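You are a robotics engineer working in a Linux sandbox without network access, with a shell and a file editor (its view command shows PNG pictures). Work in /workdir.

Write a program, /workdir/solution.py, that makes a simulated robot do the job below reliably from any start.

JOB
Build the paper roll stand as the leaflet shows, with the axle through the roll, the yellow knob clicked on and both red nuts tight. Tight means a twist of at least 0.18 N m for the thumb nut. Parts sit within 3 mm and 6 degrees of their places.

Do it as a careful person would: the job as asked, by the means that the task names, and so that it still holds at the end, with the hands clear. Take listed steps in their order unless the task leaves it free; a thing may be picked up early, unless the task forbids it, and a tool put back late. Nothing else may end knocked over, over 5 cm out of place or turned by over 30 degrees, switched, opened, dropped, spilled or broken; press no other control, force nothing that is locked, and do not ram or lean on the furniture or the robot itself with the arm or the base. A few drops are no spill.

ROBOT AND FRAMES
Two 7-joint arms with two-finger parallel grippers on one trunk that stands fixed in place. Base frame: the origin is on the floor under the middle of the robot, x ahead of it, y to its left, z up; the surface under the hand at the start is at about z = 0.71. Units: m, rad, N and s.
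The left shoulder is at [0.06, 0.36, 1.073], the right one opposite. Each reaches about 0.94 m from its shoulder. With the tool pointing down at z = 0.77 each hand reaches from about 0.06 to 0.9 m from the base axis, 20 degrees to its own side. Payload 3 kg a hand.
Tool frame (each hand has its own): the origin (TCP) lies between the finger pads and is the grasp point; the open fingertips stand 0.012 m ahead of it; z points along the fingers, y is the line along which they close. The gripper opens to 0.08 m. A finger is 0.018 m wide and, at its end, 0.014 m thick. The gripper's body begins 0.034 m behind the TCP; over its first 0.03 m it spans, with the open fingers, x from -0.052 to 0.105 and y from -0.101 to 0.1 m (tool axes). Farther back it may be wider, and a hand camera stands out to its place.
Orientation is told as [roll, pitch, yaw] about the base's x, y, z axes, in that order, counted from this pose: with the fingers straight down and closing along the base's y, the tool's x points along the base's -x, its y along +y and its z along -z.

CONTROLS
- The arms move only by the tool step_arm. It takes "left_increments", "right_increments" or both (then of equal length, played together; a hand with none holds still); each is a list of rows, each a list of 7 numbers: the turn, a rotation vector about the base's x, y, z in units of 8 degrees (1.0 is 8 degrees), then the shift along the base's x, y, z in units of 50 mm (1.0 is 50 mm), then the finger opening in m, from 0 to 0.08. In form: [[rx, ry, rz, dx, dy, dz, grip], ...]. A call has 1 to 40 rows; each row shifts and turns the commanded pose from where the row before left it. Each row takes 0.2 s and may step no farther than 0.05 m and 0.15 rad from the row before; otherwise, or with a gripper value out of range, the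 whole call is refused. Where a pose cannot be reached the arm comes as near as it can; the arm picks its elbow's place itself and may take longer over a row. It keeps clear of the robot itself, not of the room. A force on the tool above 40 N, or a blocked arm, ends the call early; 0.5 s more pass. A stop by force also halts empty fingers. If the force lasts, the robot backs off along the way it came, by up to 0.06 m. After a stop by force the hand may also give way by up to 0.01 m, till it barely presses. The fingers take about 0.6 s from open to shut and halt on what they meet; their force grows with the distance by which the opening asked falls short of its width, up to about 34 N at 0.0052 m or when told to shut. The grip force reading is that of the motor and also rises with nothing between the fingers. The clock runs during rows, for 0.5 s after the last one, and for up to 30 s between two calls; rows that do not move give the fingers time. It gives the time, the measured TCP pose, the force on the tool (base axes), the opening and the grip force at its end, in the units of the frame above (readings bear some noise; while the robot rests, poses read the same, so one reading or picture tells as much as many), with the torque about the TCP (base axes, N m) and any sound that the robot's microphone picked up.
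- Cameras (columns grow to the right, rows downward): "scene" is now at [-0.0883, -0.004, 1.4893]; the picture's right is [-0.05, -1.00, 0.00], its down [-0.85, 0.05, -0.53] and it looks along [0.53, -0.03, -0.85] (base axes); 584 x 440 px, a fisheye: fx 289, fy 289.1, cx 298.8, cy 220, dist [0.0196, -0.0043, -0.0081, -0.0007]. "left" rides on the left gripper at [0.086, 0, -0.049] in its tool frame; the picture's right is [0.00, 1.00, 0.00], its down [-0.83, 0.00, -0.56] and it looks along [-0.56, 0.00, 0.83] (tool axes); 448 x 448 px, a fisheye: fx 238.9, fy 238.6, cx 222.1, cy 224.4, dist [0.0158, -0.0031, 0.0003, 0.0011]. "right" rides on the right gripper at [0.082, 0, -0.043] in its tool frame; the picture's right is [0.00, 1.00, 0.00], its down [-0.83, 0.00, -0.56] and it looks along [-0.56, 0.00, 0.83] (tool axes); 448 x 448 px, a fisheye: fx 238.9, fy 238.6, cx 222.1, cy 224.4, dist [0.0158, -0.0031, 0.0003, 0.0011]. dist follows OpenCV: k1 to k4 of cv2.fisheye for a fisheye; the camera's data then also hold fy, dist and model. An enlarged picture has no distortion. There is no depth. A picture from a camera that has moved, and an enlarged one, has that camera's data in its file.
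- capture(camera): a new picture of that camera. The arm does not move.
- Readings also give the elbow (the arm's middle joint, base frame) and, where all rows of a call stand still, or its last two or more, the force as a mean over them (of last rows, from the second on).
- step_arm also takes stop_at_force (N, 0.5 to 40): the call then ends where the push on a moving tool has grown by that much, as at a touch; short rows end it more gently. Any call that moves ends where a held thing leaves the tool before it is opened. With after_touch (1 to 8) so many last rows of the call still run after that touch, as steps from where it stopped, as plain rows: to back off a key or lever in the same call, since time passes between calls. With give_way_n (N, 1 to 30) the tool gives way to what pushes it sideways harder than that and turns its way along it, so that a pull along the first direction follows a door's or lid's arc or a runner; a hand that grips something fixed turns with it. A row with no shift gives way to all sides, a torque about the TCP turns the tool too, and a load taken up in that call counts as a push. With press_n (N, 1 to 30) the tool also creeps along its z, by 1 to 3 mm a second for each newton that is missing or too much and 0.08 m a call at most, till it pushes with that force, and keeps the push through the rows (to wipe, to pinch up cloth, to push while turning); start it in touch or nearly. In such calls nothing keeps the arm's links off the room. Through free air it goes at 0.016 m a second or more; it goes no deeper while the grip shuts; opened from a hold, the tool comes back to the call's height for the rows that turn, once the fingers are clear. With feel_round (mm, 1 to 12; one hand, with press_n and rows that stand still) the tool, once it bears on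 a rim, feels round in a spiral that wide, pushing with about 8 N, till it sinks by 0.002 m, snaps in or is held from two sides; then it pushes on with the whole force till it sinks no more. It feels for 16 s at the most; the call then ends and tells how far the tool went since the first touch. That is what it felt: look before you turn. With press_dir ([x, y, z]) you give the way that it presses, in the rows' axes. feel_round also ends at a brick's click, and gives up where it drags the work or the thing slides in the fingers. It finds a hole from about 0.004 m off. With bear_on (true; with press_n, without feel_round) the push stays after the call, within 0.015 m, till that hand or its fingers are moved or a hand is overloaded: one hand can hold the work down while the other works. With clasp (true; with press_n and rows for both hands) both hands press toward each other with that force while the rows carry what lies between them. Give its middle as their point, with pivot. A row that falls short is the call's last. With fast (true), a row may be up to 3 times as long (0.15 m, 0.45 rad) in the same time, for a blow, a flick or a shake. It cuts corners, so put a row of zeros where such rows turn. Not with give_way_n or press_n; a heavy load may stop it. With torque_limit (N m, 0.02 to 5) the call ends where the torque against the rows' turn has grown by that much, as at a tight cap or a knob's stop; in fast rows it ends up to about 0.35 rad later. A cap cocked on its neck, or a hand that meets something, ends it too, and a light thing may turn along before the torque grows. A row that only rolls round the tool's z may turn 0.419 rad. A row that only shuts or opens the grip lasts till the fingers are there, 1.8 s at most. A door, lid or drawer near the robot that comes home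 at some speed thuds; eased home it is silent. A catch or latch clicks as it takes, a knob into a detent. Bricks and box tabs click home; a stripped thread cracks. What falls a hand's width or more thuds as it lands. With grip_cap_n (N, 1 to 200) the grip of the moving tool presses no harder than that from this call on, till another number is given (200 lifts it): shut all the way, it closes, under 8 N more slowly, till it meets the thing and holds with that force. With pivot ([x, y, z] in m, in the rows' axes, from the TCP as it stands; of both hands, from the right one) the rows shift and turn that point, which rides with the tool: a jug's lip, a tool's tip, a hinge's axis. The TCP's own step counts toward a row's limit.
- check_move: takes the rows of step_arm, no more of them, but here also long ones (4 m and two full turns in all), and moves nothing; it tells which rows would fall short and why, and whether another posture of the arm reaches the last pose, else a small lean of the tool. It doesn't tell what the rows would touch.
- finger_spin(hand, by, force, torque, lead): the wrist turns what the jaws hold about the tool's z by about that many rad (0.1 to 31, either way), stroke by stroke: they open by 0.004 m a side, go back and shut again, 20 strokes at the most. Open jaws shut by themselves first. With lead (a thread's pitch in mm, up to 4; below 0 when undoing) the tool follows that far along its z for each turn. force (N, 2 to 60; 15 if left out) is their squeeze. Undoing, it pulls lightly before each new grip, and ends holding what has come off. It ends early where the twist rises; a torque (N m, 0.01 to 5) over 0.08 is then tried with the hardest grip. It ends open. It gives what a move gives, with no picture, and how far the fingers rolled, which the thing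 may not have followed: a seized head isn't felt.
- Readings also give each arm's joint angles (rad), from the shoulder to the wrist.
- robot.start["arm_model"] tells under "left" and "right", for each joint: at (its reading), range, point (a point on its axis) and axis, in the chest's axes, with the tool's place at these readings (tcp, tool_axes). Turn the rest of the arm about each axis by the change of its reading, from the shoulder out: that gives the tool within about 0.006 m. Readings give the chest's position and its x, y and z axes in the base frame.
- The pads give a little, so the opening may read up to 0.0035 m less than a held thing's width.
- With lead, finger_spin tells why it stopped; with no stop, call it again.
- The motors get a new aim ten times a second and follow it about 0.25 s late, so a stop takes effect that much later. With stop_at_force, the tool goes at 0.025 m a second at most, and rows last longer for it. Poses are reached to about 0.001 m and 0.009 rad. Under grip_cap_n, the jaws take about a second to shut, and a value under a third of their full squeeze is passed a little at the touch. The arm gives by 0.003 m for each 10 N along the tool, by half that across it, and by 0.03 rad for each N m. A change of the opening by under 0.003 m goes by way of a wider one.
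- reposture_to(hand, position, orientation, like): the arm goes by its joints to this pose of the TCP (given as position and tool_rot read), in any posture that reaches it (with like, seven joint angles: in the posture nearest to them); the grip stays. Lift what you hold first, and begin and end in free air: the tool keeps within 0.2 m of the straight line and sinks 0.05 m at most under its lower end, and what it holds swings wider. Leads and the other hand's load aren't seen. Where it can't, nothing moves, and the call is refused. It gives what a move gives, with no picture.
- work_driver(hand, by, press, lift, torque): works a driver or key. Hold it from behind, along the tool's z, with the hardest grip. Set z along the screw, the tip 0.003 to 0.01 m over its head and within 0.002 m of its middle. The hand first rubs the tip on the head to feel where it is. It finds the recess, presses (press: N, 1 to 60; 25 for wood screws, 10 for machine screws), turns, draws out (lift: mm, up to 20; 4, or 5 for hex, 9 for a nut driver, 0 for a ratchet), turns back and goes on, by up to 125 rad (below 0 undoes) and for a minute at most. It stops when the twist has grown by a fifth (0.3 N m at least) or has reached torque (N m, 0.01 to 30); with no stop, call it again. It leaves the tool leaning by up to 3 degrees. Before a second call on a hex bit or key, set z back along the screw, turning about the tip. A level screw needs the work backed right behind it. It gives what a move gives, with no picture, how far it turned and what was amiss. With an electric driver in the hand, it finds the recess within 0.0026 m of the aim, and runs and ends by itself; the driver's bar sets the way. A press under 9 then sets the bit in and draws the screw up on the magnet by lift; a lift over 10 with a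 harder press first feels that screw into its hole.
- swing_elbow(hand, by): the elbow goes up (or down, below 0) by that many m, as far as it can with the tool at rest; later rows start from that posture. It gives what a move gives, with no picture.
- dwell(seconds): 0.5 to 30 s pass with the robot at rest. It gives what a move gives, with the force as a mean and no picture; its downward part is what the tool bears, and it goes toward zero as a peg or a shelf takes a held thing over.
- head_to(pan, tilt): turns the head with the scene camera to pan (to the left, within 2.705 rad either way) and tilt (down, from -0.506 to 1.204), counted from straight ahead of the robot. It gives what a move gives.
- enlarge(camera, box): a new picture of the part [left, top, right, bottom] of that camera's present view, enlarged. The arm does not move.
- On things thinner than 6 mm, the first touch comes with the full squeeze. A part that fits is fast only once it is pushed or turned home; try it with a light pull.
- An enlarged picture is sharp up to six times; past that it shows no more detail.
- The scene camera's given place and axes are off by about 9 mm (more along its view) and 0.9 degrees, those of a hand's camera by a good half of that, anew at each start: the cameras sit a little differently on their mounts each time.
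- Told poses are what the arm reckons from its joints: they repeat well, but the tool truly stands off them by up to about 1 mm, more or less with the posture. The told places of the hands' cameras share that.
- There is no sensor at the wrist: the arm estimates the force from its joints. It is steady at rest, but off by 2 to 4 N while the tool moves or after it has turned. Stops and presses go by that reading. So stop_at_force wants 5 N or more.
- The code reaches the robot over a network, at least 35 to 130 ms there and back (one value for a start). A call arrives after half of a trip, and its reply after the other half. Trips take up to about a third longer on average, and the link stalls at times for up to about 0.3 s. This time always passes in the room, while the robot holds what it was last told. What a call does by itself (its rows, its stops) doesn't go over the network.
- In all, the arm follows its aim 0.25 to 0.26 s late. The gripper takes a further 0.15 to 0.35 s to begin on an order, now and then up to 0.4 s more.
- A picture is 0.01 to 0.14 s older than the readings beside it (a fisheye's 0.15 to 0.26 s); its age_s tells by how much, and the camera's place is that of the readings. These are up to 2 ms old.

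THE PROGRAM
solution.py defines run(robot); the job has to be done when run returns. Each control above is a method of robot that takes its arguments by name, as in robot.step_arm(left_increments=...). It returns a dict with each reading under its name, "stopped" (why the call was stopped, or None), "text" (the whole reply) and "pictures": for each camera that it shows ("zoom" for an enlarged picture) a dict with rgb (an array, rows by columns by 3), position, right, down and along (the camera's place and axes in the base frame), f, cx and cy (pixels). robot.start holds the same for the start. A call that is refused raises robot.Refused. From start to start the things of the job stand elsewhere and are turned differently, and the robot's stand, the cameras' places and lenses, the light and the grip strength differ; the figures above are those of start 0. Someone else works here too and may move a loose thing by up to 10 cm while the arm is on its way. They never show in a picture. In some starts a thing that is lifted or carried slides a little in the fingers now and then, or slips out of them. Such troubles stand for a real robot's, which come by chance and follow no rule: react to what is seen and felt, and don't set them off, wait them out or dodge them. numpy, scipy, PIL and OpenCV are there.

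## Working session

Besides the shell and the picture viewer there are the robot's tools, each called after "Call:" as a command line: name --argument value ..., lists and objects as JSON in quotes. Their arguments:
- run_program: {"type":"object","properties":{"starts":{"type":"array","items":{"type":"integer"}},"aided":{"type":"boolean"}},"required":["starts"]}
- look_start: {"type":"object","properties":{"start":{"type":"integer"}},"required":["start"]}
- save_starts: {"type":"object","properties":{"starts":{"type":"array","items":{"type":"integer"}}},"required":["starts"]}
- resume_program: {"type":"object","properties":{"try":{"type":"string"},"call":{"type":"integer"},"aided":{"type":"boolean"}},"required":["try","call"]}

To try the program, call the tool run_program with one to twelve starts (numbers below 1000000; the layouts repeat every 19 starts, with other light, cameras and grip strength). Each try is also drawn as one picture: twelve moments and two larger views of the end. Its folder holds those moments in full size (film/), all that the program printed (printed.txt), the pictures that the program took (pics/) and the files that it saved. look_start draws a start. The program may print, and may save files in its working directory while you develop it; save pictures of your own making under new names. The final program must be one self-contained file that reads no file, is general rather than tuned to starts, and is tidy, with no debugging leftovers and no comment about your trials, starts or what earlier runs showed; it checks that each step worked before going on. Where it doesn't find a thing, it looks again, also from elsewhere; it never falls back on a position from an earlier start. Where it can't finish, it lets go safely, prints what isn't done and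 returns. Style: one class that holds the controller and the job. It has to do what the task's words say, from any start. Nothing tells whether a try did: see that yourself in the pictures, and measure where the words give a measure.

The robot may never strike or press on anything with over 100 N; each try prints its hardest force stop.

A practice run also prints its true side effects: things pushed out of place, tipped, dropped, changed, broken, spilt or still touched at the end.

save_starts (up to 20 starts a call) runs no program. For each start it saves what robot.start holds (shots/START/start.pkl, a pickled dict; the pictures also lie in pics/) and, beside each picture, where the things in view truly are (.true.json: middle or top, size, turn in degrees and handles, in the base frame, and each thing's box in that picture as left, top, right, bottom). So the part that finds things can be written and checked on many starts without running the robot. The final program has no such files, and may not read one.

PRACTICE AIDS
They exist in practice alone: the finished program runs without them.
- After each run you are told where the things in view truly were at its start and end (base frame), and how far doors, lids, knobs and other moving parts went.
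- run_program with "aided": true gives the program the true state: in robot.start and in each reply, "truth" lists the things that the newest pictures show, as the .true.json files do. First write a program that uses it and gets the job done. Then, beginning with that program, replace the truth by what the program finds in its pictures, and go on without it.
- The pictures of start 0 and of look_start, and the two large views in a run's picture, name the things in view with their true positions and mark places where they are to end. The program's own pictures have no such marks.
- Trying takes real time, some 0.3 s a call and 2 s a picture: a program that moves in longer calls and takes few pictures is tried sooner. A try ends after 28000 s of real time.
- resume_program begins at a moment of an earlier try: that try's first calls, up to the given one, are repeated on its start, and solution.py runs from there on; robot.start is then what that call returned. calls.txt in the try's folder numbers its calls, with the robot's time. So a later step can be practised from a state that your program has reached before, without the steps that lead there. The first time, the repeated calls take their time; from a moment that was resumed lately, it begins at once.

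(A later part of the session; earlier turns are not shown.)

```bash
cd /workdir && cat src/30_find.py
```

```text
    # ------------------------------------------------------------ finding

    def floor(self, pose):
        """The height of the board, tray or table under a place."""
        for support, height in (("board", 0.02), ("small tray", 0.004), ("large tray", 0.004)):
            if support in self.where:
                offset = carry(inv(self.where[support]), pose[:3, 3])
                if (np.abs(offset[:2]) < shape_of(support).solids[0].half[:2] - 0.005).all():
                    return TABLE + height
        return TABLE

    def occupied(self, name, eye, point):
        """Whether what shows at a point is known to be something other than this part."""
        column = point + np.outer(np.linspace(-0.08, 0.08, 17), [0, 0, 1])
        alike = [other for other in self.where if other != name and other not in self.carried()
                 and (shape_of(other) is shape_of(name) or (name, other) == ("roll", "ledge"))]
        return (any(distance(shape_of(other).solids[:3], carry(inv(self.where[other]), column)).min() < 0.006
                    for other in alike)
                or any(np.linalg.norm(np.cross(unit(point - eye), place - eye)) < 0.02 for place in self.mistaken))

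    def spot(self, view, name):
        """Looks for a loose part in a picture; tells whether it is there."""
        known, eye, flat = self.where, self.camera(view)[:3, 3], name == "board" or "tray" in name
        lowest, moved = points_of(name)[:, 2].min(), name in self.home and not flat
        heights = np.array([0.0] if name in SMALL else [0.0, 0.03, 0.08]) - lowest if moved else [shape_of(name).rest]
        resting, askew = doubt(6, 6, 0.6, 0.2, 0.2, 2), doubt(6, 6, 5, 4, 4, 3)
        guesses, found = [], []
        for height in heights:
            for rank, pose in enumerate(self.candidates(view, name, TABLE + height)):
                lift = 0 if flat else max(self.floor(pose) - lowest - pose[2, 3], 0)
                pose = at(*(eye - pose[:3, 3]) * lift / (eye[2] - pose[2, 3])) @ pose
                handicap = (0.04 if "tray" in name else 0.01) * rank
                if name != "board" or not self.home or apart(pose, known[name])[1] < 90:
                    guesses.append((pose, resting, handicap))
                if moved:
                    guesses += [(way, askew, handicap) for way in ways_to_lie(name, pose)]
                elif not flat and name not in SMALL:
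                    guesses.append((pose, askew, handicap + 0.06))
        for pose, spread, handicap in guesses:
            self.where = {**known, name: pose}
            share = self.fit([view], {name: spread}, 0.010)[name] + 0.12 * ("tray" in name)
            if share > SEEN and self.evidence[0].seen > (0.3 if name in self.home else 0.5):
                found.append((share * (0.6 + 0.4 * self.evidence[0].filled.mean()) - handicap, self.where))
        share, where = max(found, key=lambda item: item[0], default=(0, None))
        self.where = where if share > SEEN else known
        return share > SEEN

    def search(self, first, *names):
        """Looks over the table, from one place after another, until these parts are found in their order."""
        missing = list(names)
        posts = [(0.42, 0.36, 0), (0.58, 0.33, 0), (0.48, 0.08, -20), (0.4, 0.5, -60), (0.62, 0.1, -90)]
        if names[0] in self.where:
            x, y = self.where[names[0]][:2, 3]
            posts.insert(0, (np.clip(x, 0.4, 0.62), np.clip(y * SIDE[first], -0.05, 0.45), 0))
        for (x, y, yaw), hand in product(posts, (first, OTHER[first])):
            if not self.held[hand]:
                self.go(hand, at(x, y * SIDE[hand], TABLE + 0.35) @ down(yaw * SIDE[hand], 15))
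            view = self.look(hand)
            while missing and self.spot(view, missing[0]):
                missing.pop(0)
            if not self.held[hand] and (missing or hand != first):
                self.park(hand)
            if not missing:
                return
        self.mistaken.clear()
        raise RuntimeError(f"the {missing[0]} is not to be seen")

    def examine(self, hand, name, guesses):
        """Makes out from two near views which of these guesses fits a part; tells whether any does."""
        points = np.vstack([carry(pose, points_of(name)[::4]) for pose in guesses])
        low, high = points.min(0), points.max(0)
        views, found = [], []
        for yaws, tilt in (((0, 30, -30, 60, -60), 22), ((-75, 75, -50, 50, -100, 100), 48)):
            self.watch(hand, (low + high) / 2, [yaw * SIDE[hand] for yaw in yaws], 0.16 + 0.4 * max(high - low), tilt)
            views.append(self.look(hand, points, 0.025))
        for self.where[name] in guesses:
            self.fit(views, {name: doubt(8, 8, 8, 7, 7, 7)}, 0.016)
            found.append((self.fit(views, {name: LOOSE}, 0.005)[name], self.where[name]))
        share, self.where[name] = max(found, key=lambda item: item[0])
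        if name in ("axle", "roll"):
            direction = self.where[name][:3, 0]
            self.where[name] = level(self.where[name]) @ turn("y", -np.degrees(np.arcsin(direction[2])))
        if share > SEEN:
            self.doubted.discard(name)
        return share > SEEN

    def find_again(self, name):
        """Finds a part that has been moved or dropped. The axle may be in the roll."""
        hand = "right" if name in SMALL or name in FORKS else "left"
        if self.held[hand]:
            self.put_down(hand)
        self.park(OTHER[hand])
        if name in self.riders("roll"):
            depth = -self.mounted.pop(name)[1][0, 3]
            guesses = [self.where["roll"] @ turn("z", flip) @ at(-x, 0, -0.0035)
                       for flip in (0, 180) for x in depth + np.arange(-0.075, 0.08, 0.015) if x > 0.1]
            if self.examine(hand, name, guesses):
                self.note_axle()
                return
        before = self.where[name]
        self.mounted.pop(name, None)
        self.search(hand, name)
        if name == "board":
            self.watch(hand, self.where[name][:3, 3], [0, -30, 30], 0.32, 25)
            self.measure({hand: self.corners(name)}, {name: BOARD})
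        elif not self.examine(hand, name, ways_to_lie(name, self.where[name])):
            self.mistaken.append(carry(self.where[name], centre_of(name)))
            self.where[name] = before
            raise RuntimeError(f"what looked like the {name} is something else")

    def note_axle(self):
        """Counts the axle as riding in the roll, which then points the way the axle does."""
        if self.where["roll"][:3, 0] @ self.where["axle"][:3, 0] < 0:
            self.where["roll"] = self.where["roll"] @ turn("z", 180)
        self.mounted["axle"] = "roll", at(carry(inv(self.where["roll"]), self.where["axle"][:3, 3])[0], 0, -0.0035)

    def calibrate(self):
        """Finds how the cameras truly sit on the hands and which way round the board lies, from six views of it."""
        views = []
        for hand in HANDS:
            self.correction[hand] = np.eye(4)
            for reach, yaw, tilt in ((0.34, 0, 16), (0.27, -85, 38), (0.27, 35, 34)):
                poses = [self.facing(hand, self.where["board"][:3, 3], reach, yaw * share * SIDE[hand], tilt + more)
                         for share in (1, 0.7) for more in (0, 10, 20)]
                self.go(hand, poses[self.choose(hand, poses)])
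                views.append(self.look(hand, self.corners("board"), 0.025))
            self.park(hand)
        board, results = raised(level(self.where["board"]), TABLE + 0.02), []
        for flip in (0, 180):
            self.where["board"], self.correction = board @ turn("z", flip), dict.fromkeys(HANDS, np.eye(4))
            self.fit(views, {"board": doubt(8, 8, 0.03, 0.05, 0.05, 3)}, 0.02, calibrate=True)
            shares = [self.agreement([e for e in self.evidence if e.view is view]) for view in views]
            results.append((shares, self.where["board"], self.correction))
        shares, self.where["board"], self.correction = max(results, key=lambda result: sum(result[0]))
        if min(shares) < SEEN - 0.12:
            raise RuntimeError("the board does not show alike in all pictures")

    def measure(self, cameras, spreads, search=0.006):
        """Measures parts anew. cameras: for each hand that looks, its points of interest.

        Each part has to be about where it is expected, but a held one may have slid in the fingers.
        Parts other than the first may be out of sight."""
        if "board" in spreads:
            self.where["board"] = raised(level(self.where["board"]), TABLE + 0.02)
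        views = [self.look(hand, points) for hand, points in cameras.items()]
        before, results = (self.where, self.in_hand), []
        wide = {}
        while len(results) < 1 + bool(wide):
            self.where, self.in_hand = map(dict, before)
            if wide:
                self.fit(views, wide, search * 3)
            shares = self.fit(views, spreads, search)
            shares = {name: share for i, (name, share) in enumerate(shares.items())
                      if i == 0 or sum(e.length.sum() for e in self.evidence if e.name == name) > 15}
            results.append((np.mean(list(shares.values())) - 0.03 * bool(wide), shares, self.where, self.in_hand))
            wide = {name: SLID if name in self.held.values() else spreads[name] * 3 for name, share in shares.items()
                    if name in self.held.values() or share < SEEN + 0.1} or wide
        _, shares, self.where, self.in_hand = max(results, key=lambda result: result[0])
        if missed := [name for name, share in shares.items() if share < SEEN - 0.07]:
            self.where, self.in_hand = before
            self.doubted.update(missed)
            raise RuntimeError(f"the {missed[0]} is not where it was")
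        self.doubted -= set(shares)

    def watch(self, hand, point, yaws, reach=0.28, tilt=50):
        """Brings a free hand's camera to look at a point, with the first of these headings that it can take."""
        poses = [self.facing(hand, point, reach + more, yaw, tilt - steeper)
                 for more, steeper in ((0, 0), (0, 12), (0.06, 6), (0.06, 22)) for yaw in yaws]
        self.go(hand, poses[self.choose(hand, poses, room=0.03)])

    def around(self, name, x=0.0, y=0.0, z=0.0, size=0.03):
        """Points that span a ball around a place on a part."""
        return carry(self.where[name], np.vstack([np.eye(3), -np.eye(3)]) * size + [x, y, z])

    def on_board(self, name):
        return inv(self.where["board"]) @ self.where[name]

    def confirm(self, name, seat, marks):
        """Counts a part as mounted if it was measured with its marks where that seat on the board has them."""
        if np.linalg.norm(carry(self.on_board(name), marks) - carry(seat, marks), axis=1).max() > 0.0045:
            raise RuntimeError(f"the {name} does not sit in its place")
        self.mounted[name] = "board", seat

    # ------------------------------------------------------------ handling

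    def close_on(self, hand, name):
        self.set_grip(hand, 0.0)
        if not -0.006 < self.opening(hand) - width_of(name) < 0.003:
            self.set_grip(hand, width_of(name) + 0.018)
            self.doubted.add(name)
            raise RuntimeError(f"the fingers did not close on the {name} as they should")
        if name in SMALL:
            x, y, _ = self.tool(hand)[:3, 1] @ self.where[name][:3, :3]
            self.where[name] = self.where[name] @ turn("z", np.degrees(np.arctan2(-x, y)))
        self.held[hand], self.in_hand[hand] = name, inv(self.tool(hand)) @ self.where[name]

    def let_go(self, hand, back=0.05, extra=0.016):
        """Opens the fingers a little and draws them back."""
        self.held[hand] = None
        self.entry.pop(hand, None)
        self.set_grip(hand, min(self.opening(hand) + extra, OPEN))
        if back:
            self.move(hand, self.aim[hand] @ at(z=-back))

    def take(self, hand, name, grasps, spread):
        """Grips a part at the first of these grasps, given in its frame, that is free; tells whether one is."""
        def goal(grasp):
            pose = self.where[name] @ grasp
            return at(z=max(self.floor(pose) + 0.0015 - self.hull(hand, pose)[:, 2].min(), 0)) @ pose

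        self.set_grip(hand, width_of(name) + 0.011)
        if (index := self.best_of(hand, map(goal, grasps), [name, *self.riders(name)])) is None:
            return False
        grasp = grasps[index]
        self.go(hand, goal(grasp) @ at(z=-0.07))
        self.measure({hand: self.corners(name)}, {name: spread})
        self.move(hand, goal(grasp) @ at(z=-0.028), speed=0.1)
        self.measure({hand: self.corners(name)}, {name: spread / 2})
        self.move(hand, goal(grasp) @ at(z=-0.024), settle=0)
        if not self.creep(hand, goal(grasp)):
            self.doubted.add(name)
            raise RuntimeError(f"the {hand} hand met something on its way to the {name}")
        self.close_on(hand, name)
        return True

    def grasp(self, hand, name, grasp, spread):
        """Grips a part that cannot be laid elsewhere."""
        if not self.take(hand, name, [grasp], spread):
            raise RuntimeError(f"the {hand} hand cannot get at the {name}")

    def fetch(self, hand, name, grasp):
        """Picks up a loose part at this grasp. One that has tumbled or lies awkwardly is first laid right."""
        for _ in range(5):
            if self.held[hand] == name:
                return
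            self.park(OTHER[hand])
            pose = self.where[name]
            grasps = [turn("x", 180 * (name in FORKS and pose[2, 2] < 0)) @ grasp]
            upright = pose[2, 2] > 0.8 or name in FORKS
            if name in SMALL and upright:
                if abs(pose[2, 3] - self.floor(pose)) < 0.005:
                    pose = self.where[name] = raised(level(pose), self.floor(pose))
                yaws = sorted(YAWS, key=lambda yaw: abs(self.heading(hand, pose @ turn("z", yaw) @ grasp)[0]))
                grasps = [at(z=height) @ turn("z", yaw) @ grasp for height in (0, 0.005) for yaw in yaws]
            if not (upright and self.take(hand, name, grasps, RESTING)):
                self.lay_right(hand, name)
        raise RuntimeError(f"the {name} does not come to lie right")

    def lay_right(self, hand, name):
        """Takes a part any way it can be taken and lays it down where it is easy to get at."""
        if not self.take(hand, name, grasps_of(name, self.where[name]), LOOSE / 2):
            self.doubted.add(name)
            raise RuntimeError(f"the {hand} hand cannot get at the {name}")
        self.put_down(hand)
        self.examine(hand, name, ways_to_lie(name, self.where[name]))
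        self.find_doubted()

    def bring(self, hand, target):
        """The tool pose that puts the held part at target."""
        return target @ inv(self.where[self.held[hand]]) @ self.aim[hand]

    def line_up(self, hand, target, spreads, cameras, marks, precision=0.0005):
        """Measures the held part against its seat and moves it until its marks are where target() has them."""
        name = self.held[hand]
        for attempt in range(6):
            if attempt < 3:
                self.measure(cameras, {part: spread / (1 + 2 * attempt) for part, spread in spreads.items()})
            miss = carry(target(), marks) - carry(self.where[name], marks)
            if np.linalg.norm(miss, axis=1).max() < precision * (1 + attempt / 2):
                self.entry.setdefault(hand, self.aim[hand])
                return
            shift_only = len(marks) == 1 and apart(self.where[name], target())[1] < 0.6
            goal = at(*miss[0]) @ self.where[name] if shift_only else target()
            self.move(hand, self.bring(hand, goal), speed=0.05, settle=3)
        raise RuntimeError(f"the {name} cannot be lined up")

    def put_down(self, hand):
        """Lays a long part back where it lay at first, and any other at the most open place on the small tray."""
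        name = self.held[hand]
        if name in SMALL or name in FORKS:
            others = np.vstack([self.corners(other) for other in self.where if other != name and "tray" not in other])
            places = [carry(self.where["small tray"], [x, y, 0.004])
                      for x, y in product((-0.05, -0.025, 0, 0.025, 0.05), repeat=2)]
            place = max(places, key=lambda place: np.linalg.norm(others - place, axis=1).min())
            middle = carry(self.in_hand[hand], centre_of(name))
            poses = [at(*place) @ down(yaw, setting_lean(name, self.in_hand[hand])[0]) @ at(*-middle) for yaw in YAWS]
            poses = [at(z=place[2] - self.hull(hand, pose)[:, 2].min()) @ pose for pose in poses]
            if name in FORKS:
                poses.sort(key=lambda pose: abs(wrap(yaw_of(pose @ self.in_hand[hand]) - yaw_of(self.home[name]))))
        else:
            lying = self.home[name] @ (at(z=0.016) @ turn("x", 180) if self.in_hand[hand][2, 2] > 0 else at())
            poses = [at(x) @ lying @ inv(self.in_hand[hand]) for x in (0, -0.012, 0.012, -0.025, 0.025)]
        pose = poses[self.choose(hand, [at(z=0.005) @ pose for pose in poses], ["small tray", "large tray"])]
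        self.go(hand, at(z=0.02) @ pose)
        self.creep(hand, pose, 0.008, 6)
        self.doubted |= {name, *self.riders(name)}
        self.let_go(hand)

    def find_doubted(self):
        fixed = set(self.riders("board")) - set(NUTS)
        self.doubted = {"board" if name in fixed else name for name in self.doubted}
        while self.doubted:
            self.find_again(min(self.doubted, key=lambda name: (name != "board", name == "axle", name)))

    def recover(self):
        """Gets the hands clear after something has gone wrong, and looks for the parts that may have moved."""
        self.note(self.robot.dwell(seconds=2))
        self.aim = {hand: self.tool(hand) for hand in HANDS}
        for hand in filter(self.lost, HANDS):
            self.doubted |= {self.held[hand], *self.riders(self.held[hand])}
            self.held[hand] = None
        for hand, name in self.held.items():
            if name and (name in self.mounted or name == self.held[OTHER[hand]]):
                self.let_go(hand)
            elif name and hand in self.entry:
                self.creep(hand, self.entry.pop(hand), 0.03, 15)
            elif not name and self.aim[hand][2, 3] < TABLE + 0.25:
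                self.let_go(hand, 0.05, 0.016 * (self.grip[hand] == 0))
        for hand in sorted(HANDS, key=lambda hand: self.held[hand] is not None):
            if self.held[hand] in self.doubted:
                self.put_down(hand)
            if not self.held[hand]:
                self.set_grip(hand, OPEN)
            if not self.held[hand] or self.twist(hand) > 1.2:
                try:
                    self.park(hand)
                except self.robot.Refused:
                    self.park(OTHER[hand])
                    self.park(hand)
        if self.home:
            self.find_doubted()
        for hand in HANDS:
            if not self.held[hand]:
                self.park(hand)
```

```bash
cd /workdir && cat src/40_job.py src/90_run.py
```

```text
    # ------------------------------------------------------------ the job

    def survey(self):
        self.where.clear()
        for hand in HANDS:
            self.park(hand)
        self.search("right", "board")
        self.park("right")
        self.calibrate()
        self.search("right", *FORKS, "small tray", *SMALL)
        self.park("right")
        self.search("left", "ledge", "bar", "axle", "roll", "large tray")
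        self.park("left")
        for name in ("ledge", "bar", "roll"):
            self.point_right(name)
        self.home = dict(self.where)

    def hand_over(self, name):
        """The right hand offers a side piece so that the left can grip it from its forked end."""
        face_down = self.in_hand["right"][2, 2] > 0
        offer = at(0.45, -0.04, TABLE + 0.16) @ turn("z", 90) @ turn("y", -45) @ turn("x", 180 * face_down)
        grasp = FORK_GRASPS[int(face_down)]
        self.go("right", self.bring("right", offer))
        self.set_grip("left", 0.074)
        self.go("left", self.where[name] @ grasp @ at(z=-0.06))
        self.measure({"left": self.corners(name)}, {name: LOOSE})
        self.move("left", self.where[name] @ grasp @ at(z=-0.035), speed=0.1)
        self.measure({"left": self.corners(name)}, {name: LOOSE / 2})
        if not self.creep("left", self.where[name] @ grasp):
            raise RuntimeError("the left hand bumped into the side piece")
        self.close_on("left", name)
        self.let_go("right", 0.08)
        self.park("right")

    def mount_fork(self, name):
        if self.held["left"] != name:
            self.fetch("right", name, at(0.016, 0, 0.0085) @ down())
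            self.hand_over(name)
        taken = [seat[0, 3] for seat in self.riders("board").values()]
        slots = [at(x, SLOT_Y * MM) for x in (-SLOT_X * MM, SLOT_X * MM) if x not in taken]
        slots.sort(key=lambda slot: apart(self.where["board"] @ slot, at(0.06, 0.36, TABLE))[0])
        seats = [slot @ turn("z", yaw) @ turn("y", -90) for slot in slots for yaw in (0, 180)]
        poses = [self.bring("left", self.where["board"] @ seat @ at(0.019)) for seat in seats]
        order = sorted(range(len(seats)), key=lambda i: (i // 2, self.heading("left", poses[i])[2]))
        seat = seats[order[self.choose("left", [poses[i] for i in order], ["board"])]]

        def target(gap=0.019):
            return self.where["board"] @ seat @ at(gap)

        self.go("left", self.bring("left", target(0.04)))
        self.measure({"left": self.corners("board")}, {name: HELD * 1.5, "board": BOARD})
        self.move("left", self.bring("left", target()), speed=0.05)
        self.line_up("left", target, {name: HELD, "board": BOARD / 2}, {"left": self.corners(name)}, [[-0.015, 0, 0]])
        self.press("left", 10, 2.4)
        if self.on_board(name)[2, 3] > 0.012:
            self.press("left", 12, feel_round=4)
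        self.press("left", 12, 1)
        if self.on_board(name)[2, 3] > 0.003:
            raise RuntimeError(f"the {name} does not go down into its slot")
        self.let_go("left", 0.04)
        self.measure({"left": self.corners(name)}, {name: LOOSE / 2, "board": BOARD / 2})
        self.confirm(name, seat, [[0, 0, 0], [0.04, 0, 0]])

    def plan_slide(self):
        """A way for the board to lie crosswise between the trays, studs toward the robot, and what is in it."""
        board, footprint = self.where["board"], [box(-150, 150, -75, 75, -99, 99)]
        walls = np.vstack([self.corners(name) for name in ("large tray", "small tray", "ledge")])[::3]
        small = np.array([self.where[name][:3, 3] for name in SMALL])
        depth = self.where["large tray"][0, 3]
        middle = (self.corners("large tray")[:, 1].min() + self.corners("small tray")[:, 1].max()) / 2
        plans = []
        for x, y, yaw, early in product(depth + np.arange(-0.09, 0.02, 0.015), middle + np.arange(-0.05, 0.051, 0.01),
                                        (-90, -80, -100), (1.0, 3.0)):
            shift, angle = np.array([x, y, board[2, 3]]) - board[:3, 3], wrap(yaw - yaw_of(board))
            way = [at(*shift * min(t * early, 1)) @ board @ turn("z", angle * max(1 - (1 - t) * (1 + early) / 2, 0))
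                   for t in np.linspace(0, 1, 25)]
            gaps = np.array([distance(footprint, carry(inv(pose), np.vstack([small, walls]))) for pose in way[2::2]])
            hindering = [name for name, gap in zip(SMALL, gaps.min(0)) if gap < 0.03]
            cost = (-10 * min(gaps[:, len(SMALL):].min(), 0.02) + 0.02 * len(hindering) + 0.001 * abs(yaw + 90)
                    + 0.3 * abs(x - depth + 0.02) + 0.1 * abs(y - middle) + 2 * self.strain(way[-1]))
            plans.append((cost, way, hindering))
        return min(plans, key=lambda plan: plan[0])[1:]

    @staticmethod
    def strain(board):
        """By how much a board lies too far off for the second side piece, or too near for the nuts."""
        def reach(hand, x, y):
            return np.linalg.norm(carry(board, [x * MM, y * MM, 0])[:2] - [0.06, 0.36 * SIDE[hand]])

        return max(reach("left", SLOT_X, SLOT_Y) - 0.74,
                   *(0.36 - reach(hand, -SIDE[hand] * STUD_X, STUD_Y) for hand in HANDS), 0)

    def put_aside(self, name):
        """Moves a nut or the knob out of the way."""
        self.fetch("right", name, at(z=0.016) @ down())
        self.put_down("right")
        self.measure({"right": self.around(name)}, {name: RESTING})

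    def turn_board(self):
        """Slides the board round by its mounted side piece, so that both hands can work on the axle's ends."""
        if self.held["right"]:
            self.put_aside(self.held["right"])
        for _ in range(4):
            if abs(wrap(yaw_of(self.where["board"]) + 90)) < 18 and self.strain(self.where["board"]) < 0.025:
                return
            way, hindering = self.plan_slide()
            for name in hindering:
                self.put_aside(name)
            self.park("right")
            name, seat = next(iter(self.riders("board").items()))
            lengths = []
            for grasp in FORK_GRASPS:
                yaws = np.array([self.heading("left", pose @ seat @ grasp)[::2] for pose in way])
                free = (yaws[:, 1] < WRIST) & (np.abs(np.diff(yaws[:, 0], prepend=yaws[0, 0])) < 90)
                lengths.append(np.cumprod(free).sum())
            self.grasp("left", name, FORK_GRASPS[np.argmax(lengths)], LOOSE / 2)
            self.doubted.add("board")
            grip = inv(way[0]) @ at(z=0.0005) @ self.aim["left"]
            route = self.route("left", [pose @ grip for pose in way[:max(lengths)]], 0.012)
            try:
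                arrived = self.play({"left": route + route[-1:] * 2}, stop_at_force=16)
            finally:
                self.where["board"] = self.where[name] @ inv(seat)
            self.let_go("left", 0.09)
            self.measure({"left": self.corners("board")}, {"board": BOARD * 2}, 0.012)
            if not arrived:
                raise RuntimeError("the board caught on something")
        raise RuntimeError("the board does not come round")

    def point_right(self, name):
        """Counts a part whose ends are alike as pointing the way the board does."""
        if self.where[name][1, 0] > 0:
            self.where[name] = self.where[name] @ turn("z", 180)

    def axle_pose(self, tip, rise=0.0):
        """The axle in line with the roll, its tip at that place along it."""
        return level(self.where["roll"]) @ at(tip - AXLE, 0, rise)

    def watch_axle(self):
        self.watch("right", carry(self.where["roll"], [-0.15, 0, 0.02]), [65, 75, 55, 90], 0.44, 60)

    def aim_axle(self):
        """Brings the axle's tip before the roll. The left hand sights along it, the right watches from the side."""
        def both():
            return np.vstack([self.corners("axle"), self.around("roll", -0.05, size=0.04)])

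        self.point_right("roll")
        self.go("left", self.bring("left", self.axle_pose(-0.125, 0.05)))
        self.watch_axle()
        self.measure({"left": None, "right": both()}, {"axle": HELD, "roll": LYING / 3}, 0.01)
        self.move("left", *(self.bring("left", self.axle_pose(tip)) for tip in (-0.125, -0.115)), speed=0.05)
        self.line_up("left", lambda: self.axle_pose(-0.115), {"axle": HELD, "roll": doubt(0.5, 1, 1, 0.2, 0.2, 0.2)},
                     {"left": self.around("axle", 0.15, size=0.03), "right": both()}, [[AXLE, 0, 0]], 0.001)

    def push_axle(self):
        """Pushes the axle through the roll in stages, making sure that the roll stays where it is."""
        for tip in (-0.09, -0.05, 0.12):
            if tip > carry(inv(self.where["roll"]) @ self.where["axle"], [AXLE, 0, 0])[0]:
                through = self.creep("left", self.bring("left", self.axle_pose(tip)), 0.04)
                before = self.where["roll"]
                self.measure({"right": self.corners("roll")}, {"roll": doubt(4, 1, 1, 0.2, 0.2, 0.2)})
                if not through or apart(before, self.where["roll"])[0] > 0.006:
                    raise RuntimeError("the axle does not go through the roll")
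                self.note_axle()
        self.creep("left", self.bring("left", self.axle_pose(AXLE - AXLE_X, -0.003)))
        self.let_go("left", 0.08)
        self.measure({"left": self.corners("axle")}, {"axle": LOOSE / 2, "roll": LYING / 2})
        self.where["roll"] = level(self.where["roll"])
        self.note_axle()

    def thread_roll(self):
        """Puts the axle through the roll as that lies on its tray, till it stands out alike at both ends."""
        if not self.held["left"]:
            self.watch("left", self.where["roll"][:3, 3], [-90, -60, 0], 0.24, 30)
            self.measure({"left": self.corners("roll")}, {"roll": LYING / 2})
            if not self.riders("roll"):
                self.point_right("roll")
            off, angle = apart(self.where["roll"], self.home["roll"])
            if off > 0.04 or angle > 12:
                self.lay_right("left", "roll")
        by_head = at(-0.0115, 0, 0.002) @ down(0, -12)
        if not self.riders("roll"):
            self.fetch("left", "axle", by_head)
            self.aim_axle()
            self.push_axle()
        elif abs(self.riders("roll")["axle"][0, 3] + AXLE_X) > 0.003:
            self.grasp("left", "axle", by_head, LYING / 2)
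            self.watch_axle()
            self.push_axle()
        self.park("right")

    def mount_roll(self):
        if self.held["left"] != "roll":
            self.thread_roll()
            self.fetch("left", "roll", at(0.015, 0, 0.003) @ down())

        def target(height=0.129):
            """The roll over the stand, with equal room to the side piece for its end and for the axle's head."""
            shift = np.clip(-(self.mounted["axle"][1][0, 3] + 0.125) / 2, -0.002, 0.002)
            return self.where["board"] @ at(shift, SLOT_Y * MM, height)

        self.go("left", self.bring("left", target(0.145)))
        self.watch("right", carry(self.where["board"], [0.06, 0.035, 0.07]), [45, 60, 30, 75], 0.3, 52)
        cameras = {"left": None, "right": np.vstack([self.corners(name) for name in ("axle", *FORKS)])}
        self.measure(cameras, {"roll": HELD, "board": BOARD})
        self.line_up("left", target, {"roll": HELD, "board": BOARD / 2}, cameras, ENDS, 0.001)
        if not self.creep("left", self.bring("left", target(AXLE_Z - 0.002))):
            raise RuntimeError("the axle does not go down into the side pieces")
        self.let_go("left", 0.07)
        self.where["axle"] = at(z=0.005) @ self.where["axle"]
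        self.mounted["axle"] = "roll", inv(self.where["roll"]) @ self.where["axle"]
        self.measure(cameras, {"roll": LOOSE / 2, "axle": LOOSE / 2, "board": BOARD / 2})
        for name, height in (("axle", AXLE_Z), ("roll", AXLE_Z - 0.0035)):
            self.confirm(name, at(self.on_board(name)[0, 3], SLOT_Y * MM, height), [[0, 0, 0], [0.1, 0, 0]])
        self.park("right")

    def slide(self, hand, x, **options):
        """Moves what the hand holds along the board to that place; tells whether it got there untouched."""
        along = x - self.on_board(self.held[hand])[0, 3]
        return self.creep(hand, at(*self.where["board"][:3, 0] * along) @ self.aim[hand], **options)

    def mount_knob(self):
        """The left hand holds the axle by its head while the right pushes the knob on."""
        self.fetch("right", "knob", at(z=0.017) @ down(0, -15))

        def target(gap=0.018):
            return self.where["axle"] @ at(AXLE + gap) @ turn("y", 90)

        self.go("right", self.bring("right", at(z=0.04) @ target(0.03)))
        self.move("right", self.bring("right", target()), speed=0.1)
        facing = yaw_of(self.where["board"]) + 90
        self.watch("left", target()[:3, 3], [facing, facing - 15, facing - 30, facing - 45], 0.27, 55)
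        tip = self.around("axle", AXLE + 0.012, size=0.035)
        self.measure({"right": None, "left": tip}, {"knob": HELD, "board": BOARD})
        self.line_up("right", target, {"knob": HELD / 2, "axle": ALONG}, {"right": tip, "left": tip},
                     [[0, 0, 0]], 0.0007)
        self.grasp("left", "axle", at(-0.0165) @ down(0, -30), ALONG)
        self.slide("left", -AXLE_X + 0.001, speed=0.01)
        for beyond in (0.002, 0.005, 0.008, None):
            free = beyond and self.slide("right", AXLE_X - beyond, speed=0.012, force=15)
            if self.reading.get("heard") and self.on_board("knob")[0, 3] < AXLE_X + 0.005:
                break
            if not free:
                raise RuntimeError("the knob does not click on")
        self.mounted["axle"] = "board", at(-AXLE_X, SLOT_Y * MM, AXLE_Z)
        self.mounted["knob"] = "board", at(AXLE_X, SLOT_Y * MM, AXLE_Z) @ turn("y", 90)
        self.let_go("right", 0.04)
        self.slide("left", -AXLE_X, speed=0.01)
        self.let_go("left", 0.04)
        self.follow(self.where)
        self.park("right")

    def centre_roll(self):
        """Slides the roll along its axle to the middle of the stand."""
        for _ in range(3):
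            self.watch("left", self.where["roll"][:3, 3], [0, -15, -30], 0.26, 40)
            self.measure({"left": self.corners("axle")}, {"roll": ALONG, "board": BOARD / 2})
            self.confirm("roll", at(self.on_board("roll")[0, 3], SLOT_Y * MM, AXLE_Z - 0.0035), ENDS)
            if abs(self.on_board("roll")[0, 3]) < 0.0017:
                return
            self.grasp("left", "roll", at(0.015, 0, 0.003) @ down(), ALONG / 2)
            self.creep("left", at(z=0.002) @ self.aim["left"])
            self.slide("left", 0, speed=0.01)
            self.let_go("left", 0.07)
        raise RuntimeError("the roll does not stay in the middle")

    def mount_ledge(self):
        if not self.held["left"]:
            self.point_right("ledge")
            self.fetch("left", "ledge", at(-0.025, 0, 0.014) @ down())
        forks = sorted(FORKS, key=lambda name: self.mounted[name][1][0, 3])

        def target(height=PRONG_Z + 0.005):
            """The ledge with its windows over the prongs, however the side pieces lean."""
            left, right = (carry(self.where[name], [PRONG_Z, 0, 0]) for name in forks)
            yaw = np.degrees(np.arctan2(*(right - left)[1::-1]))
            return at(*((left + right) / 2 + [0, 0, height - PRONG_Z])) @ turn("z", yaw)

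        self.go("left", self.bring("left", target(PRONG_Z + 0.028)))
        self.watch("right", carry(self.where["board"], [0.1, 0.035, 0.08]), [45, 60, 30, 75], 0.27, 52)
        self.measure({"left": None, "right": None}, {"ledge": HELD * 1.5, "board": BOARD})
        self.move("left", self.bring("left", target()), speed=0.05)
        leaning = doubt(0.3, 0.5, 0.5, 0.3, 0.7, 0.3)
        self.line_up("left", target, {"ledge": HELD, "fork1": leaning, "fork2": leaning},
                     {"left": None, "right": self.around(forks[1], 0.07, size=0.05)}, ENDS, 0.0008)
        self.creep("left", at(z=LEDGE_Z - PRONG_Z - 0.006) @ self.aim["left"], 0.01, 6)
        if self.on_board("ledge")[2, 3] > LEDGE_Z + 0.004:
            raise RuntimeError("the ledge does not go down over the prongs")
        self.let_go("left", 0.07)
        self.measure({"left": None, "right": None}, {"ledge": LOOSE / 2, "board": BOARD / 2})
        self.confirm("ledge", at(0, SLOT_Y * MM, LEDGE_Z), ENDS)

    def mount_bar(self):
        """Held by its end, clear of the stand, the bar goes over the far stud first and then over the near one."""
        far, near = [[STUD_X * MM, 0, 0]], [[-STUD_X * MM, 0, 0]]
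        if not self.held["left"]:
            self.point_right("bar")
            self.fetch("left", "bar", at(-0.133, 0, 0.0105) @ down(180, 50))
            self.move("left", at(z=0.04) @ self.aim["left"], speed=0.1)
        self.measure({"left": None}, {"bar": HELD})
        if abs(self.in_hand["left"][2, 0] - np.sin(np.radians(50))) > 0.06:
            self.doubted.add("bar")
            raise RuntimeError("the bar has tipped in the fingers")

        def target(height, tilt=1.5):
            return self.where["board"] @ at(STUD_X * MM, STUD_Y * MM, height) @ turn("y", tilt) @ at(-STUD_X * MM)

        self.go("left", self.bring("left", target(STUD_Z + 0.05)))
        self.watch("right", carry(target(STUD_Z), far[0]), [45, 60, 30, 75], 0.2, 40)
        self.measure({"left": None, "right": None}, {"bar": HELD, "board": BOARD}, 0.01)
        self.move("left", self.bring("left", target(STUD_Z + 0.012)), speed=0.05)
        cameras = {"left": None, "right": self.around("bar", 0.12, size=0.035)}
        spreads = {"bar": HELD / 2, "board": BOARD / 2}
        self.line_up("left", lambda: target(STUD_Z + 0.008), spreads, cameras, far)
        self.creep("left", at(z=-0.012) @ self.aim["left"], 0.01, 6)
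        self.line_up("left", lambda: target(STUD_Z - 0.004), spreads, cameras, near, 0.0007)
        self.creep("left", at(z=-0.008) @ self.aim["left"], 0.01, 6)
        self.creep("left", self.bring("left", target(0.001, 1.3)), 0.01, 6)
        if carry(self.on_board("bar"), near)[0, 2] > 0.014:
            raise RuntimeError("the bar does not go down over the studs")
        self.let_go("left", 0.05, 0.01)
        self.where["bar"] = target(0, 0)
        self.measure({"left": None, "right": None}, {"bar": doubt(1, 1, 1, 0.1, 0.5, 0.3), "board": BOARD / 2})
        self.confirm("bar", at(0, STUD_Y * MM), ENDS)

    def at_stud(self, side, height, yaw):
        """A pose on the axis of the left or right stud, turned from facing the stand."""
        return self.where["board"] @ at(-SIDE[side] * STUD_X * MM, STUD_Y * MM, height) @ turn("z", 90 + yaw)

    def off_stud(self, name, side):
        return np.linalg.norm((self.where[name] - self.at_stud(side, 0, 0))[:2, 3])

    def start_nut(self, name, side):
        """Sets a nut on a stud and gives it a first turn.

        One camera judges badly how far off the nut is; if that comes to rest on top of the stud, the touch tells."""
        def target(gap=0.012):
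            return self.at_stud(side, STUD_Z + gap, STROKES[side][0])

        def height():
            return self.on_board(name)[2, 3] - STUD_Z

        def screw_on():
            self.press("right", 5, 1.2)
            self.press("right", 4, 0.6, [self.bring("right", self.where[name] @ turn("z", -angle))
                                         for angle in range(10, 51, 10)])
            return height() < -0.003

        self.fetch("right", name, at(z=0.016) @ down())
        self.go("right", self.bring("right", target(0.032)))
        self.measure({"right": None}, {"board": BOARD})
        self.move("right", self.bring("right", target()), speed=0.05)
        self.line_up("right", target, {name: HELD / 2, "board": BOARD / 2},
                     {"right": self.around(name, z=-0.015, size=0.045)}, [[0, 0, 0]], 0.0004)
        self.creep("right", at(z=-0.009) @ self.aim["right"])
        if not screw_on():
            sight = self.in_hand["right"][:3, 3] - (self.mount["right"] @ self.correction["right"])[:3, 3]
            self.in_hand["right"] = at(*sight * height() / sight[2]) @ self.in_hand["right"]
            self.move("right", at(z=0.005) @ self.aim["right"], speed=0.03)
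            self.move("right", self.bring("right", target(0.003)), speed=0.1, settle=3)
            if not screw_on():
                self.press("right", 6, 1, feel_round=3)
        if not -0.009 < height() < -0.003 or self.off_stud(name, side) > 0.0045:
            raise RuntimeError(f"the {name} does not go over its stud")
        self.let_go("right", 0, 0.008)

    def mount_on_stud(self, name, side):
        """Counts a nut as sitting on the axis of its stud; returns its height there."""
        height = self.on_board(name)[2, 3]
        self.where[name] = self.at_stud(side, height, 0)
        self.mounted[name] = "board", self.on_board(name)
        return height

    def nut_grasp(self, name, hand, share=0.0):
        """The tool pose on a mounted nut, at that share of a stroke."""
        height = 0.012 + max(self.on_board(name)[2, 3], 0.014) - 0.0006 * share
        return self.at_stud(hand, height, np.interp(share, (0, 1), STROKES[hand])) @ down()

    def spin(self, name, hand, strokes):
        """Winds a nut on, with a grip so light that the fingers slip once it is seated."""
        self.move(hand, self.nut_grasp(name, hand), settle=1)
        poses = [self.aim[hand] @ turn("z", 24 * k) for k in range(4)]
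        stroke = [0.0, *poses[1:], poses[3], 0.036, *poses[2::-1], poses[0]]
        if not self.play({hand: stroke * strokes}, grip_cap_n=10):
            raise RuntimeError(f"the {name} cannot be turned")

    def wrench(self, name, hand):
        """Turns a nut in small steps with the hardest grip until it resists; returns the twist that it took."""
        self.move(hand, self.nut_grasp(name, hand), settle=1)
        self.set_grip(hand, 0.0)
        openings, twists = [], [0.0, 0.0]
        for _ in range(12):
            if not self.play({hand: [self.aim[hand] @ turn("z", 6)] * 2}) or self.opening(hand) < 0.022:
                raise RuntimeError(f"the {name} cannot be turned")
            openings.append(self.opening(hand))
            twists.append(self.reading[hand + "_wrist_torque"][2])
            forced_open = openings[-1] - min(openings) > 0.0007 and twists[-1] > 0.3
            if forced_open or np.mean(twists[-3:]) > 0.42:
                break
        self.set_grip(hand, 0.036)
        return twists[-1] - self.reading[hand + "_wrist_torque"][2]

    def tighten(self, name, hand):
        """Runs a nut down to the bar and turns it on until it takes well over the twist that is asked for."""
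        self.mount_on_stud(name, hand)
        self.park(OTHER[hand])
        self.set_grip(hand, 0.04)
        if apart(self.aim[hand], self.nut_grasp(name, hand))[0] > 0.02:
            self.go(hand, at(z=0.025) @ self.nut_grasp(name, hand))
            self.measure({hand: None}, {"board": BOARD})
            self.creep(hand, self.nut_grasp(name, hand))
        for _ in range(10):
            self.measure({hand: self.around(name, size=0.04)},
                         {name: doubt(0.2, 0.2, 2, 0.1, 0.1, 0.1), "board": BOARD / 2})
            height = self.mount_on_stud(name, hand)
            self.spin(name, hand, 8 if height > 0.0125 else 4)
            if height < 0.013 and self.wrench(name, hand) > 0.26:
                self.move(hand, at(z=0.04) @ self.aim[hand])
                return
        raise RuntimeError(f"the {name} does not get tight")

    def mount_nut(self, name, side):
        if self.held["right"] or self.off_stud(name, side) > 0.006:
            self.start_nut(name, side)
        self.tighten(name, side)

    def attempt(self, step, *arguments):
        """Does a step, recovering and trying again if it goes wrong; tells whether it worked."""
        for trial in range(7):
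            try:
                if trial:
                    self.recover()
                step(*arguments)
                return True
            except (RuntimeError, self.robot.Refused) as trouble:
                print(f"Trouble: {trouble}.")
        return False

    def clear_hands(self):
        for hand in HANDS:
            if self.held[hand]:
                self.put_down(hand)
            self.park(hand)

    def build(self):
        steps = [("finding the parts", self.survey),
                 ("the first side piece", self.mount_fork, "fork1"),
                 ("turning the board", self.turn_board),
                 ("the second side piece", self.mount_fork, "fork2"),
                 ("the roll on its axle", self.mount_roll),
                 ("the knob", self.mount_knob),
                 ("centring the roll", self.centre_roll),
                 ("the ledge", self.mount_ledge),
                 ("the bar", self.mount_bar),
                 ("the right nut", self.mount_nut, "nut1", "right"),
                 ("the left nut", self.mount_nut, "nut2", "left")]
        while steps and self.attempt(*steps[0][1:]):
            steps.pop(0)
        self.attempt(self.clear_hands)
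        print("Not done: " + ", ".join(step[0] for step in steps) + "." if steps else "The stand is built.")


def run(robot):
    StandBuilder(robot).build()
```

```bash
cd /workdir && cat dev.py build.py t.py ed.py fs.py ps.py kin.py
```

```text
# ---- development hooks
import pickle, time, traceback, base64, zlib, sys, builtins
np.set_printoptions(precision=2, suppress=True, linewidth=170)
LOG=[]
def log(*a): LOG.append(' '.join(map(str,a)))
def print(*a): log('>>>',*a); builtins.print(*a)
def show(T): return f'{np.round(T[:3,3]*1000,1)} {np.round(Rotation.from_matrix(T[:3,:3]).as_euler("xyz",degrees=True),1)}'
def overlay(view, evidence):
    im=np.clip(view.rgb*min(2.0,150/np.percentile(view.rgb,75)),0,255).astype(np.uint8).copy()
    for e in evidence:
        if e.view is view:
            for u,t in zip(e.pixels,e.trust): cv2.circle(im,(int(u[0]*16),int(u[1]*16)),14,(0,255,0) if t>.5 else (255,0,255),-1,cv2.LINE_AA,4)
    return im
STATE=None
class Spy:
    def __init__(s,r): s.r=r; s.start=r.start; s.Refused=r.Refused; s.n=0; s.felt=[]
    def __getattr__(s,k):
        f=getattr(s.r,k)
        def g(**a):
            s.n+=1
            r=f(**a); s.felt.append({x:y for x,y in r.items() if x.endswith(('opening','torque'))})
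            opts={x:y for x,y in a.items() if 'increments' not in x and y!=200 and x not in('position','orientation','like')}
            if k=='check_move' and 'fall short' in r['text']: log(f' #{s.n} check:',r['text'][:260].replace('\n',' '))
            if k not in('capture','enlarge','check_move') and (opts or r.get('stopped') or r.get('heard') or 'out of reach' in r['text']):
                hs=[h for h in HANDS if h+'_increments' in a or a.get('hand')==h]
                extra=[l for l in r['text'].split('\n') if not l.startswith(('left_','right_','time_s','chest','head pan','truth','left joints','right joints'))]
                log(f' #{s.n} t={r["time_s"]:.0f} {k} {opts}',*[f'{h[0]} {np.array(r[h+"_position"])*1000} F{np.array(r[h+"_contact_force"]).round(1)} T{np.array(r[h+"_wrist_torque"])} o{r[h+"_opening"]*1000:.1f}'+(str(np.array(r[h+'_joint angles'])) if k=='reposture_to' else '') for h in hs],' '.join(extra)[:400])
            return r
        return g
class Dev(StandBuilder):
    views=[]; n=0; quiet=False; fits=[]; skip=0
    def __init__(self,robot):
        robot=Spy(robot); self.stepno=0
        if STATE:
            self.__dict__.update(pickle.loads(zlib.decompress(base64.b64decode(STATE)))); robot.n=self.calls
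            self.robot=robot; Dev.skip=self.stepno; self.stepno=0
        else: super().__init__(robot)
    def mark(self,label):
        d={k:v for k,v in self.__dict__.items() if k not in('robot','evidence')}; d['calls']=self.robot.n
        d['lens']={h:{k:v for k,v in l.items() if k!='rgb'} for h,l in self.lens.items()}
        d['reading']={k:v for k,v in self.reading.items() if k not in('pictures','text','arm_model')}
        pickle.dump(d,open(f'mark_{label}.pkl','wb')); log(f'== {label} call {self.robot.n} t={self.reading["time_s"]:.0f}')
    def attempt(self,step,*a):
        if self.stepno<Dev.skip: self.stepno+=1; return True
        def traced(*a):
            try: step(*a)
            except Exception as e: log('!!',[f'{f.name}:{f.lineno}' for f in traceback.extract_tb(e.__traceback__)[1:]]); raise
        log('== begin',step.__name__,a)
        r=super().attempt(traced,*a); self.stepno+=1
        if r: self.mark(f'{self.stepno}')
        return r
    def recover(self):
        Dev.troubles=getattr(Dev,'troubles',0)+1; self.mark(f'T{Dev.troubles}'); log('recover',self.held,self.doubted); super().recover(); log('recovered',self.held)
    def look(self,*a,**k):
        v=super().look(*a,**k); v.index=len(self.views); self.views.append(v); return v
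    def spot(self,view,name,*a,**k):
        self.quiet=True; self.tried=[]; r=super().spot(view,name,*a,**k); self.quiet=False
        log(' spot',name,'view',view.index,show(self.where[name]) if r else None,' '.join(sorted(self.tried)[::-1][:8])); return r
    tried=[]
    def confirm(self,name,seat,marks):
        log('  seat',name,show(inv(seat)@self.on_board(name))); super().confirm(name,seat,marks)
    def line_up(self,hand,target,spreads,cameras,marks,*a):
        super().line_up(hand,target,spreads,cameras,marks,*a); log('  lined',((carry(target(),marks)-carry(self.where[self.held[hand]],marks))*1000).ravel())
    def wrench(self,name,hand):
        self.robot.felt=[]; r=super().wrench(name,hand); f=[(x[hand+'_opening']*1000,x[hand+'_wrist_torque'][2]) for x in self.robot.felt[2:]]
        log('  wrench',f'{self.on_board(name)[2,3]*1000:.1f}',*np.array(f).T,round(r,2)); return r
    def examine(self,hand,name,guesses):
        self.quiet=True; self.tried=[]; first=len(self.views)
        try: r=super().examine(hand,name,guesses)
        finally: self.quiet=False
        log(' examine',name,'views',first,r,show(self.where[name]),' '.join(t[:4] for t in self.tried[1::2]))
        self.fit(self.views[-2:],{name:LOOSE/100},0.003); return r
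    def measure(self,cameras,spreads,*a):
        before=dict(self.where); self.quiet=True; first=len(self.fits); got=[]
        self.got=got
        try: super().measure(cameras,spreads,*a)
        finally:
            self.quiet=False; self.got=None
            log(f' meas {first+1}-{len(self.fits)} #{self.robot.n}',' | '.join(f'{n} '+'/'.join(f'{g[n]:.2f}' for g in got if n in g)+f' {show(inv(before[n])@self.where[n])}' for n in spreads))
    got=None
    def fit(self,views,spreads,*a,**k):
        before=dict(self.where); corr=dict(self.correction); self.evidence=[]
        r=super().fit(views,spreads,*a,**k)
        if self.quiet and self.got is None and self.evidence: self.tried.append(f'{list(r.values())[0]:.2f}*{np.mean([*self.evidence[0].filled,0]):.1f}')
        if self.got is not None or not self.quiet:
            Dev.n+=1
            if self.got is not None: self.got.append(r)
            else: log(f' fit {Dev.n} #{self.robot.n} v{[v.index for v in views]}',' | '.join(f'{n} {r[n]:.2f} {show(inv(before[n])@self.where[n])}' for n in r),[round(float(self.agreement([e for e in self.evidence if e.view is v])),2) for v in views])
            cv2.imwrite(f'fit{Dev.n:03d}.jpg',np.hstack([overlay(v,self.evidence) for v in views])[:,:,::-1])
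            self.fits.append(dict(views=[v.index for v in views],spreads=spreads,a=a,k=k,where=before,corr=corr,mounted=dict(self.mounted),held=dict(self.held),reading={k:v for k,v in self.reading.items() if k.endswith(('position','rot','opening'))}))
        return r
    def dump(self):
        open('log.txt','w').write('\n'.join(LOG)+'\n')
        for v in self.views:
            v.contrast=None; v.lens={k:x for k,x in v.lens.items() if k!='rgb'}; v.rgb=cv2.imencode('.jpg',v.rgb,[1,97,cv2.IMWRITE_JPEG_SAMPLING_FACTOR,cv2.IMWRITE_JPEG_SAMPLING_FACTOR_444])[1]
        pickle.dump(dict(views=self.views,fits=self.fits,where=self.where,corr=self.correction,mount=self.mount),open('log.pkl','wb'))
def run(robot):
    s=Dev(robot)
    try: main(s)
    except Exception: print(traceback.format_exc(limit=-3))
    s.dump()
"build.py            -> final solution.py;  build.py MAIN.py [mark.pkl] -> dev build (optionally resuming from a saved state)"
import sys,glob,base64,zlib,pickle
files=sorted(glob.glob('/workdir/src/[0-9]*.py'))
if len(sys.argv)>1: files=[f for f in files if not f.endswith('90_run.py')]
s=''.join(open(f).read() for f in files)
if len(sys.argv)>1:
    s+='\n'+open('/workdir/dev.py').read()+'\n'+open('/workdir/'+sys.argv[1]).read()
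    if len(sys.argv)>2:
        d=open(sys.argv[2],'rb').read(); s+=f'\nSTATE={base64.b64encode(zlib.compress(d))!r}\n'; print('resume at call',pickle.loads(d)['calls'])
open('/workdir/solution.py','w').write(s)
def main(s):
    s.build()
def sub(f,a,b,n=1):
    s=open(f).read(); assert s.count(a)>=1,(f,a); assert n!=1 or s.count(a)==1,(f,a,s.count(a)); open(f,'w').write(s.replace(a,b))
def cut(f,a,b,new):
    s=open(f).read(); i=s.index(a); j=s.index(b,i) if b else len(s); open(f,'w').write(s[:i]+new+s[j:])
H,B,F,J=['/workdir/src/'+x for x in('10_head.py','20_body.py','30_find.py','40_job.py')]
"fs.py RUN n1 n2 ... -> tmp/a.png of fit overlays"
import sys,cv2,numpy as np
from sheet import sheet
ims=[];lab=[]
for n in sys.argv[2:]:
    im=cv2.imread(f'runs/{sys.argv[1]}/fit{int(n):03d}.jpg')[:,:,::-1]
    for i in range(im.shape[1]//448): ims.append(im[:,i*448:i*448+448]); lab.append(n)
sheet(ims,'tmp/a.png',min(4,len(ims)),448,lab)
"ps.py RUN fits(a,b) views(a,b) -> tmp/a.png"
exec(open('off.py').read())
r='runs/'+sys.argv[1]; ims=[]; lab=[]
for n in filter(None,sys.argv[2].split(',')):
    im=cv2.imread(f'{r}/fit{int(n):03d}.jpg')[:,:,::-1]
    for i in range(im.shape[1]//448): ims.append(im[:,i*448:i*448+448]); lab.append('f'+n)
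if len(sys.argv)>3:
    s,l=load(r)
    for n in sys.argv[3].split(','):
        if int(n)<len(l['views']): ims.append(overlay(l['views'][int(n)],[])); lab.append('v'+n)
sheet(ims,'tmp/a.png',min(4,len(ims)),448 if len(ims)<5 else 360,lab)
import numpy as np,pickle,json
exec(open('lib0.py').read())
st=pickle.load(open('shots/0/start.pkl','rb')); AM=st['arm_model']; CH=np.array([0,0,1.073])
def rod(a,t):
    K=np.array([[0,-a[2],a[1]],[a[2],0,-a[0]],[-a[1],a[0],0]]); return np.eye(3)+np.sin(t)*K+(1-np.cos(t))*K@K
def fk(h,q):
    m=AM[h]; R=np.eye(3); t=CH.copy(); ax=[];pt=[]
    for a,p,d in zip(np.array(m['axis']),np.array(m['point']),q-np.array(m['at'])):
        a=a/np.linalg.norm(a); ax.append(R@a); pt.append(R@p+t); Q=rod(a,d); t=t+R@(p-Q@p); R=R@Q
    return R@m['tcp']+t,R@np.array(m['tool_axes']).T,np.array(ax),np.array(pt)
def ik(h,p,R,q,it=60):
    lo,hi=np.array(AM[h]['range']).T; lo=lo+.05; hi=hi-.05; q=np.array(q,float); mid=(lo+hi)/2; mid[1]=0; mid[3]=2
    for i in range(it):
        P,Q,ax,pt=fk(h,q); e=np.r_[p-P,.3*cv2.Rodrigues(R@Q.T)[0].ravel()]
        J=np.vstack([np.cross(ax,P-pt).T,.3*ax.T]); Ji=J.T@np.linalg.inv(J@J.T+1e-4*np.eye(6))
        u=(q-mid)/(hi-lo)*2
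        dq=Ji@e+(np.eye(7)-Ji@J)@(-.1*u**3-.05*q*[0,0,1,0,0,0,0])*(i<it-15); q=np.clip(q+dq*min(1,.4/abs(dq).max()),lo,hi)
    return q,np.linalg.norm(e),pt
def best(h,p,R):
    out=[]
    for q7 in (-2.5,-.8,1):
        for q5 in (-1,0,1):
            q,e,pt=ik(h,np.array(p),R,[0,0,0,2,q5,1,q7])
            if e<1e-3:
                lo,hi=np.array(AM[h]['range']).T; out.append((np.min(np.minimum(q-lo,hi-q)),q,pt))
    return max(out,key=lambda o:o[0]) if out else None
def lean(az,phi):
    "tool points down and toward azimuth az, leaning phi, camera on that side (top)"
    return Rz((az+180)*D)@Ry(phi*D)@R0
np.set_printoptions(precision=2,suppress=True,linewidth=150)
```

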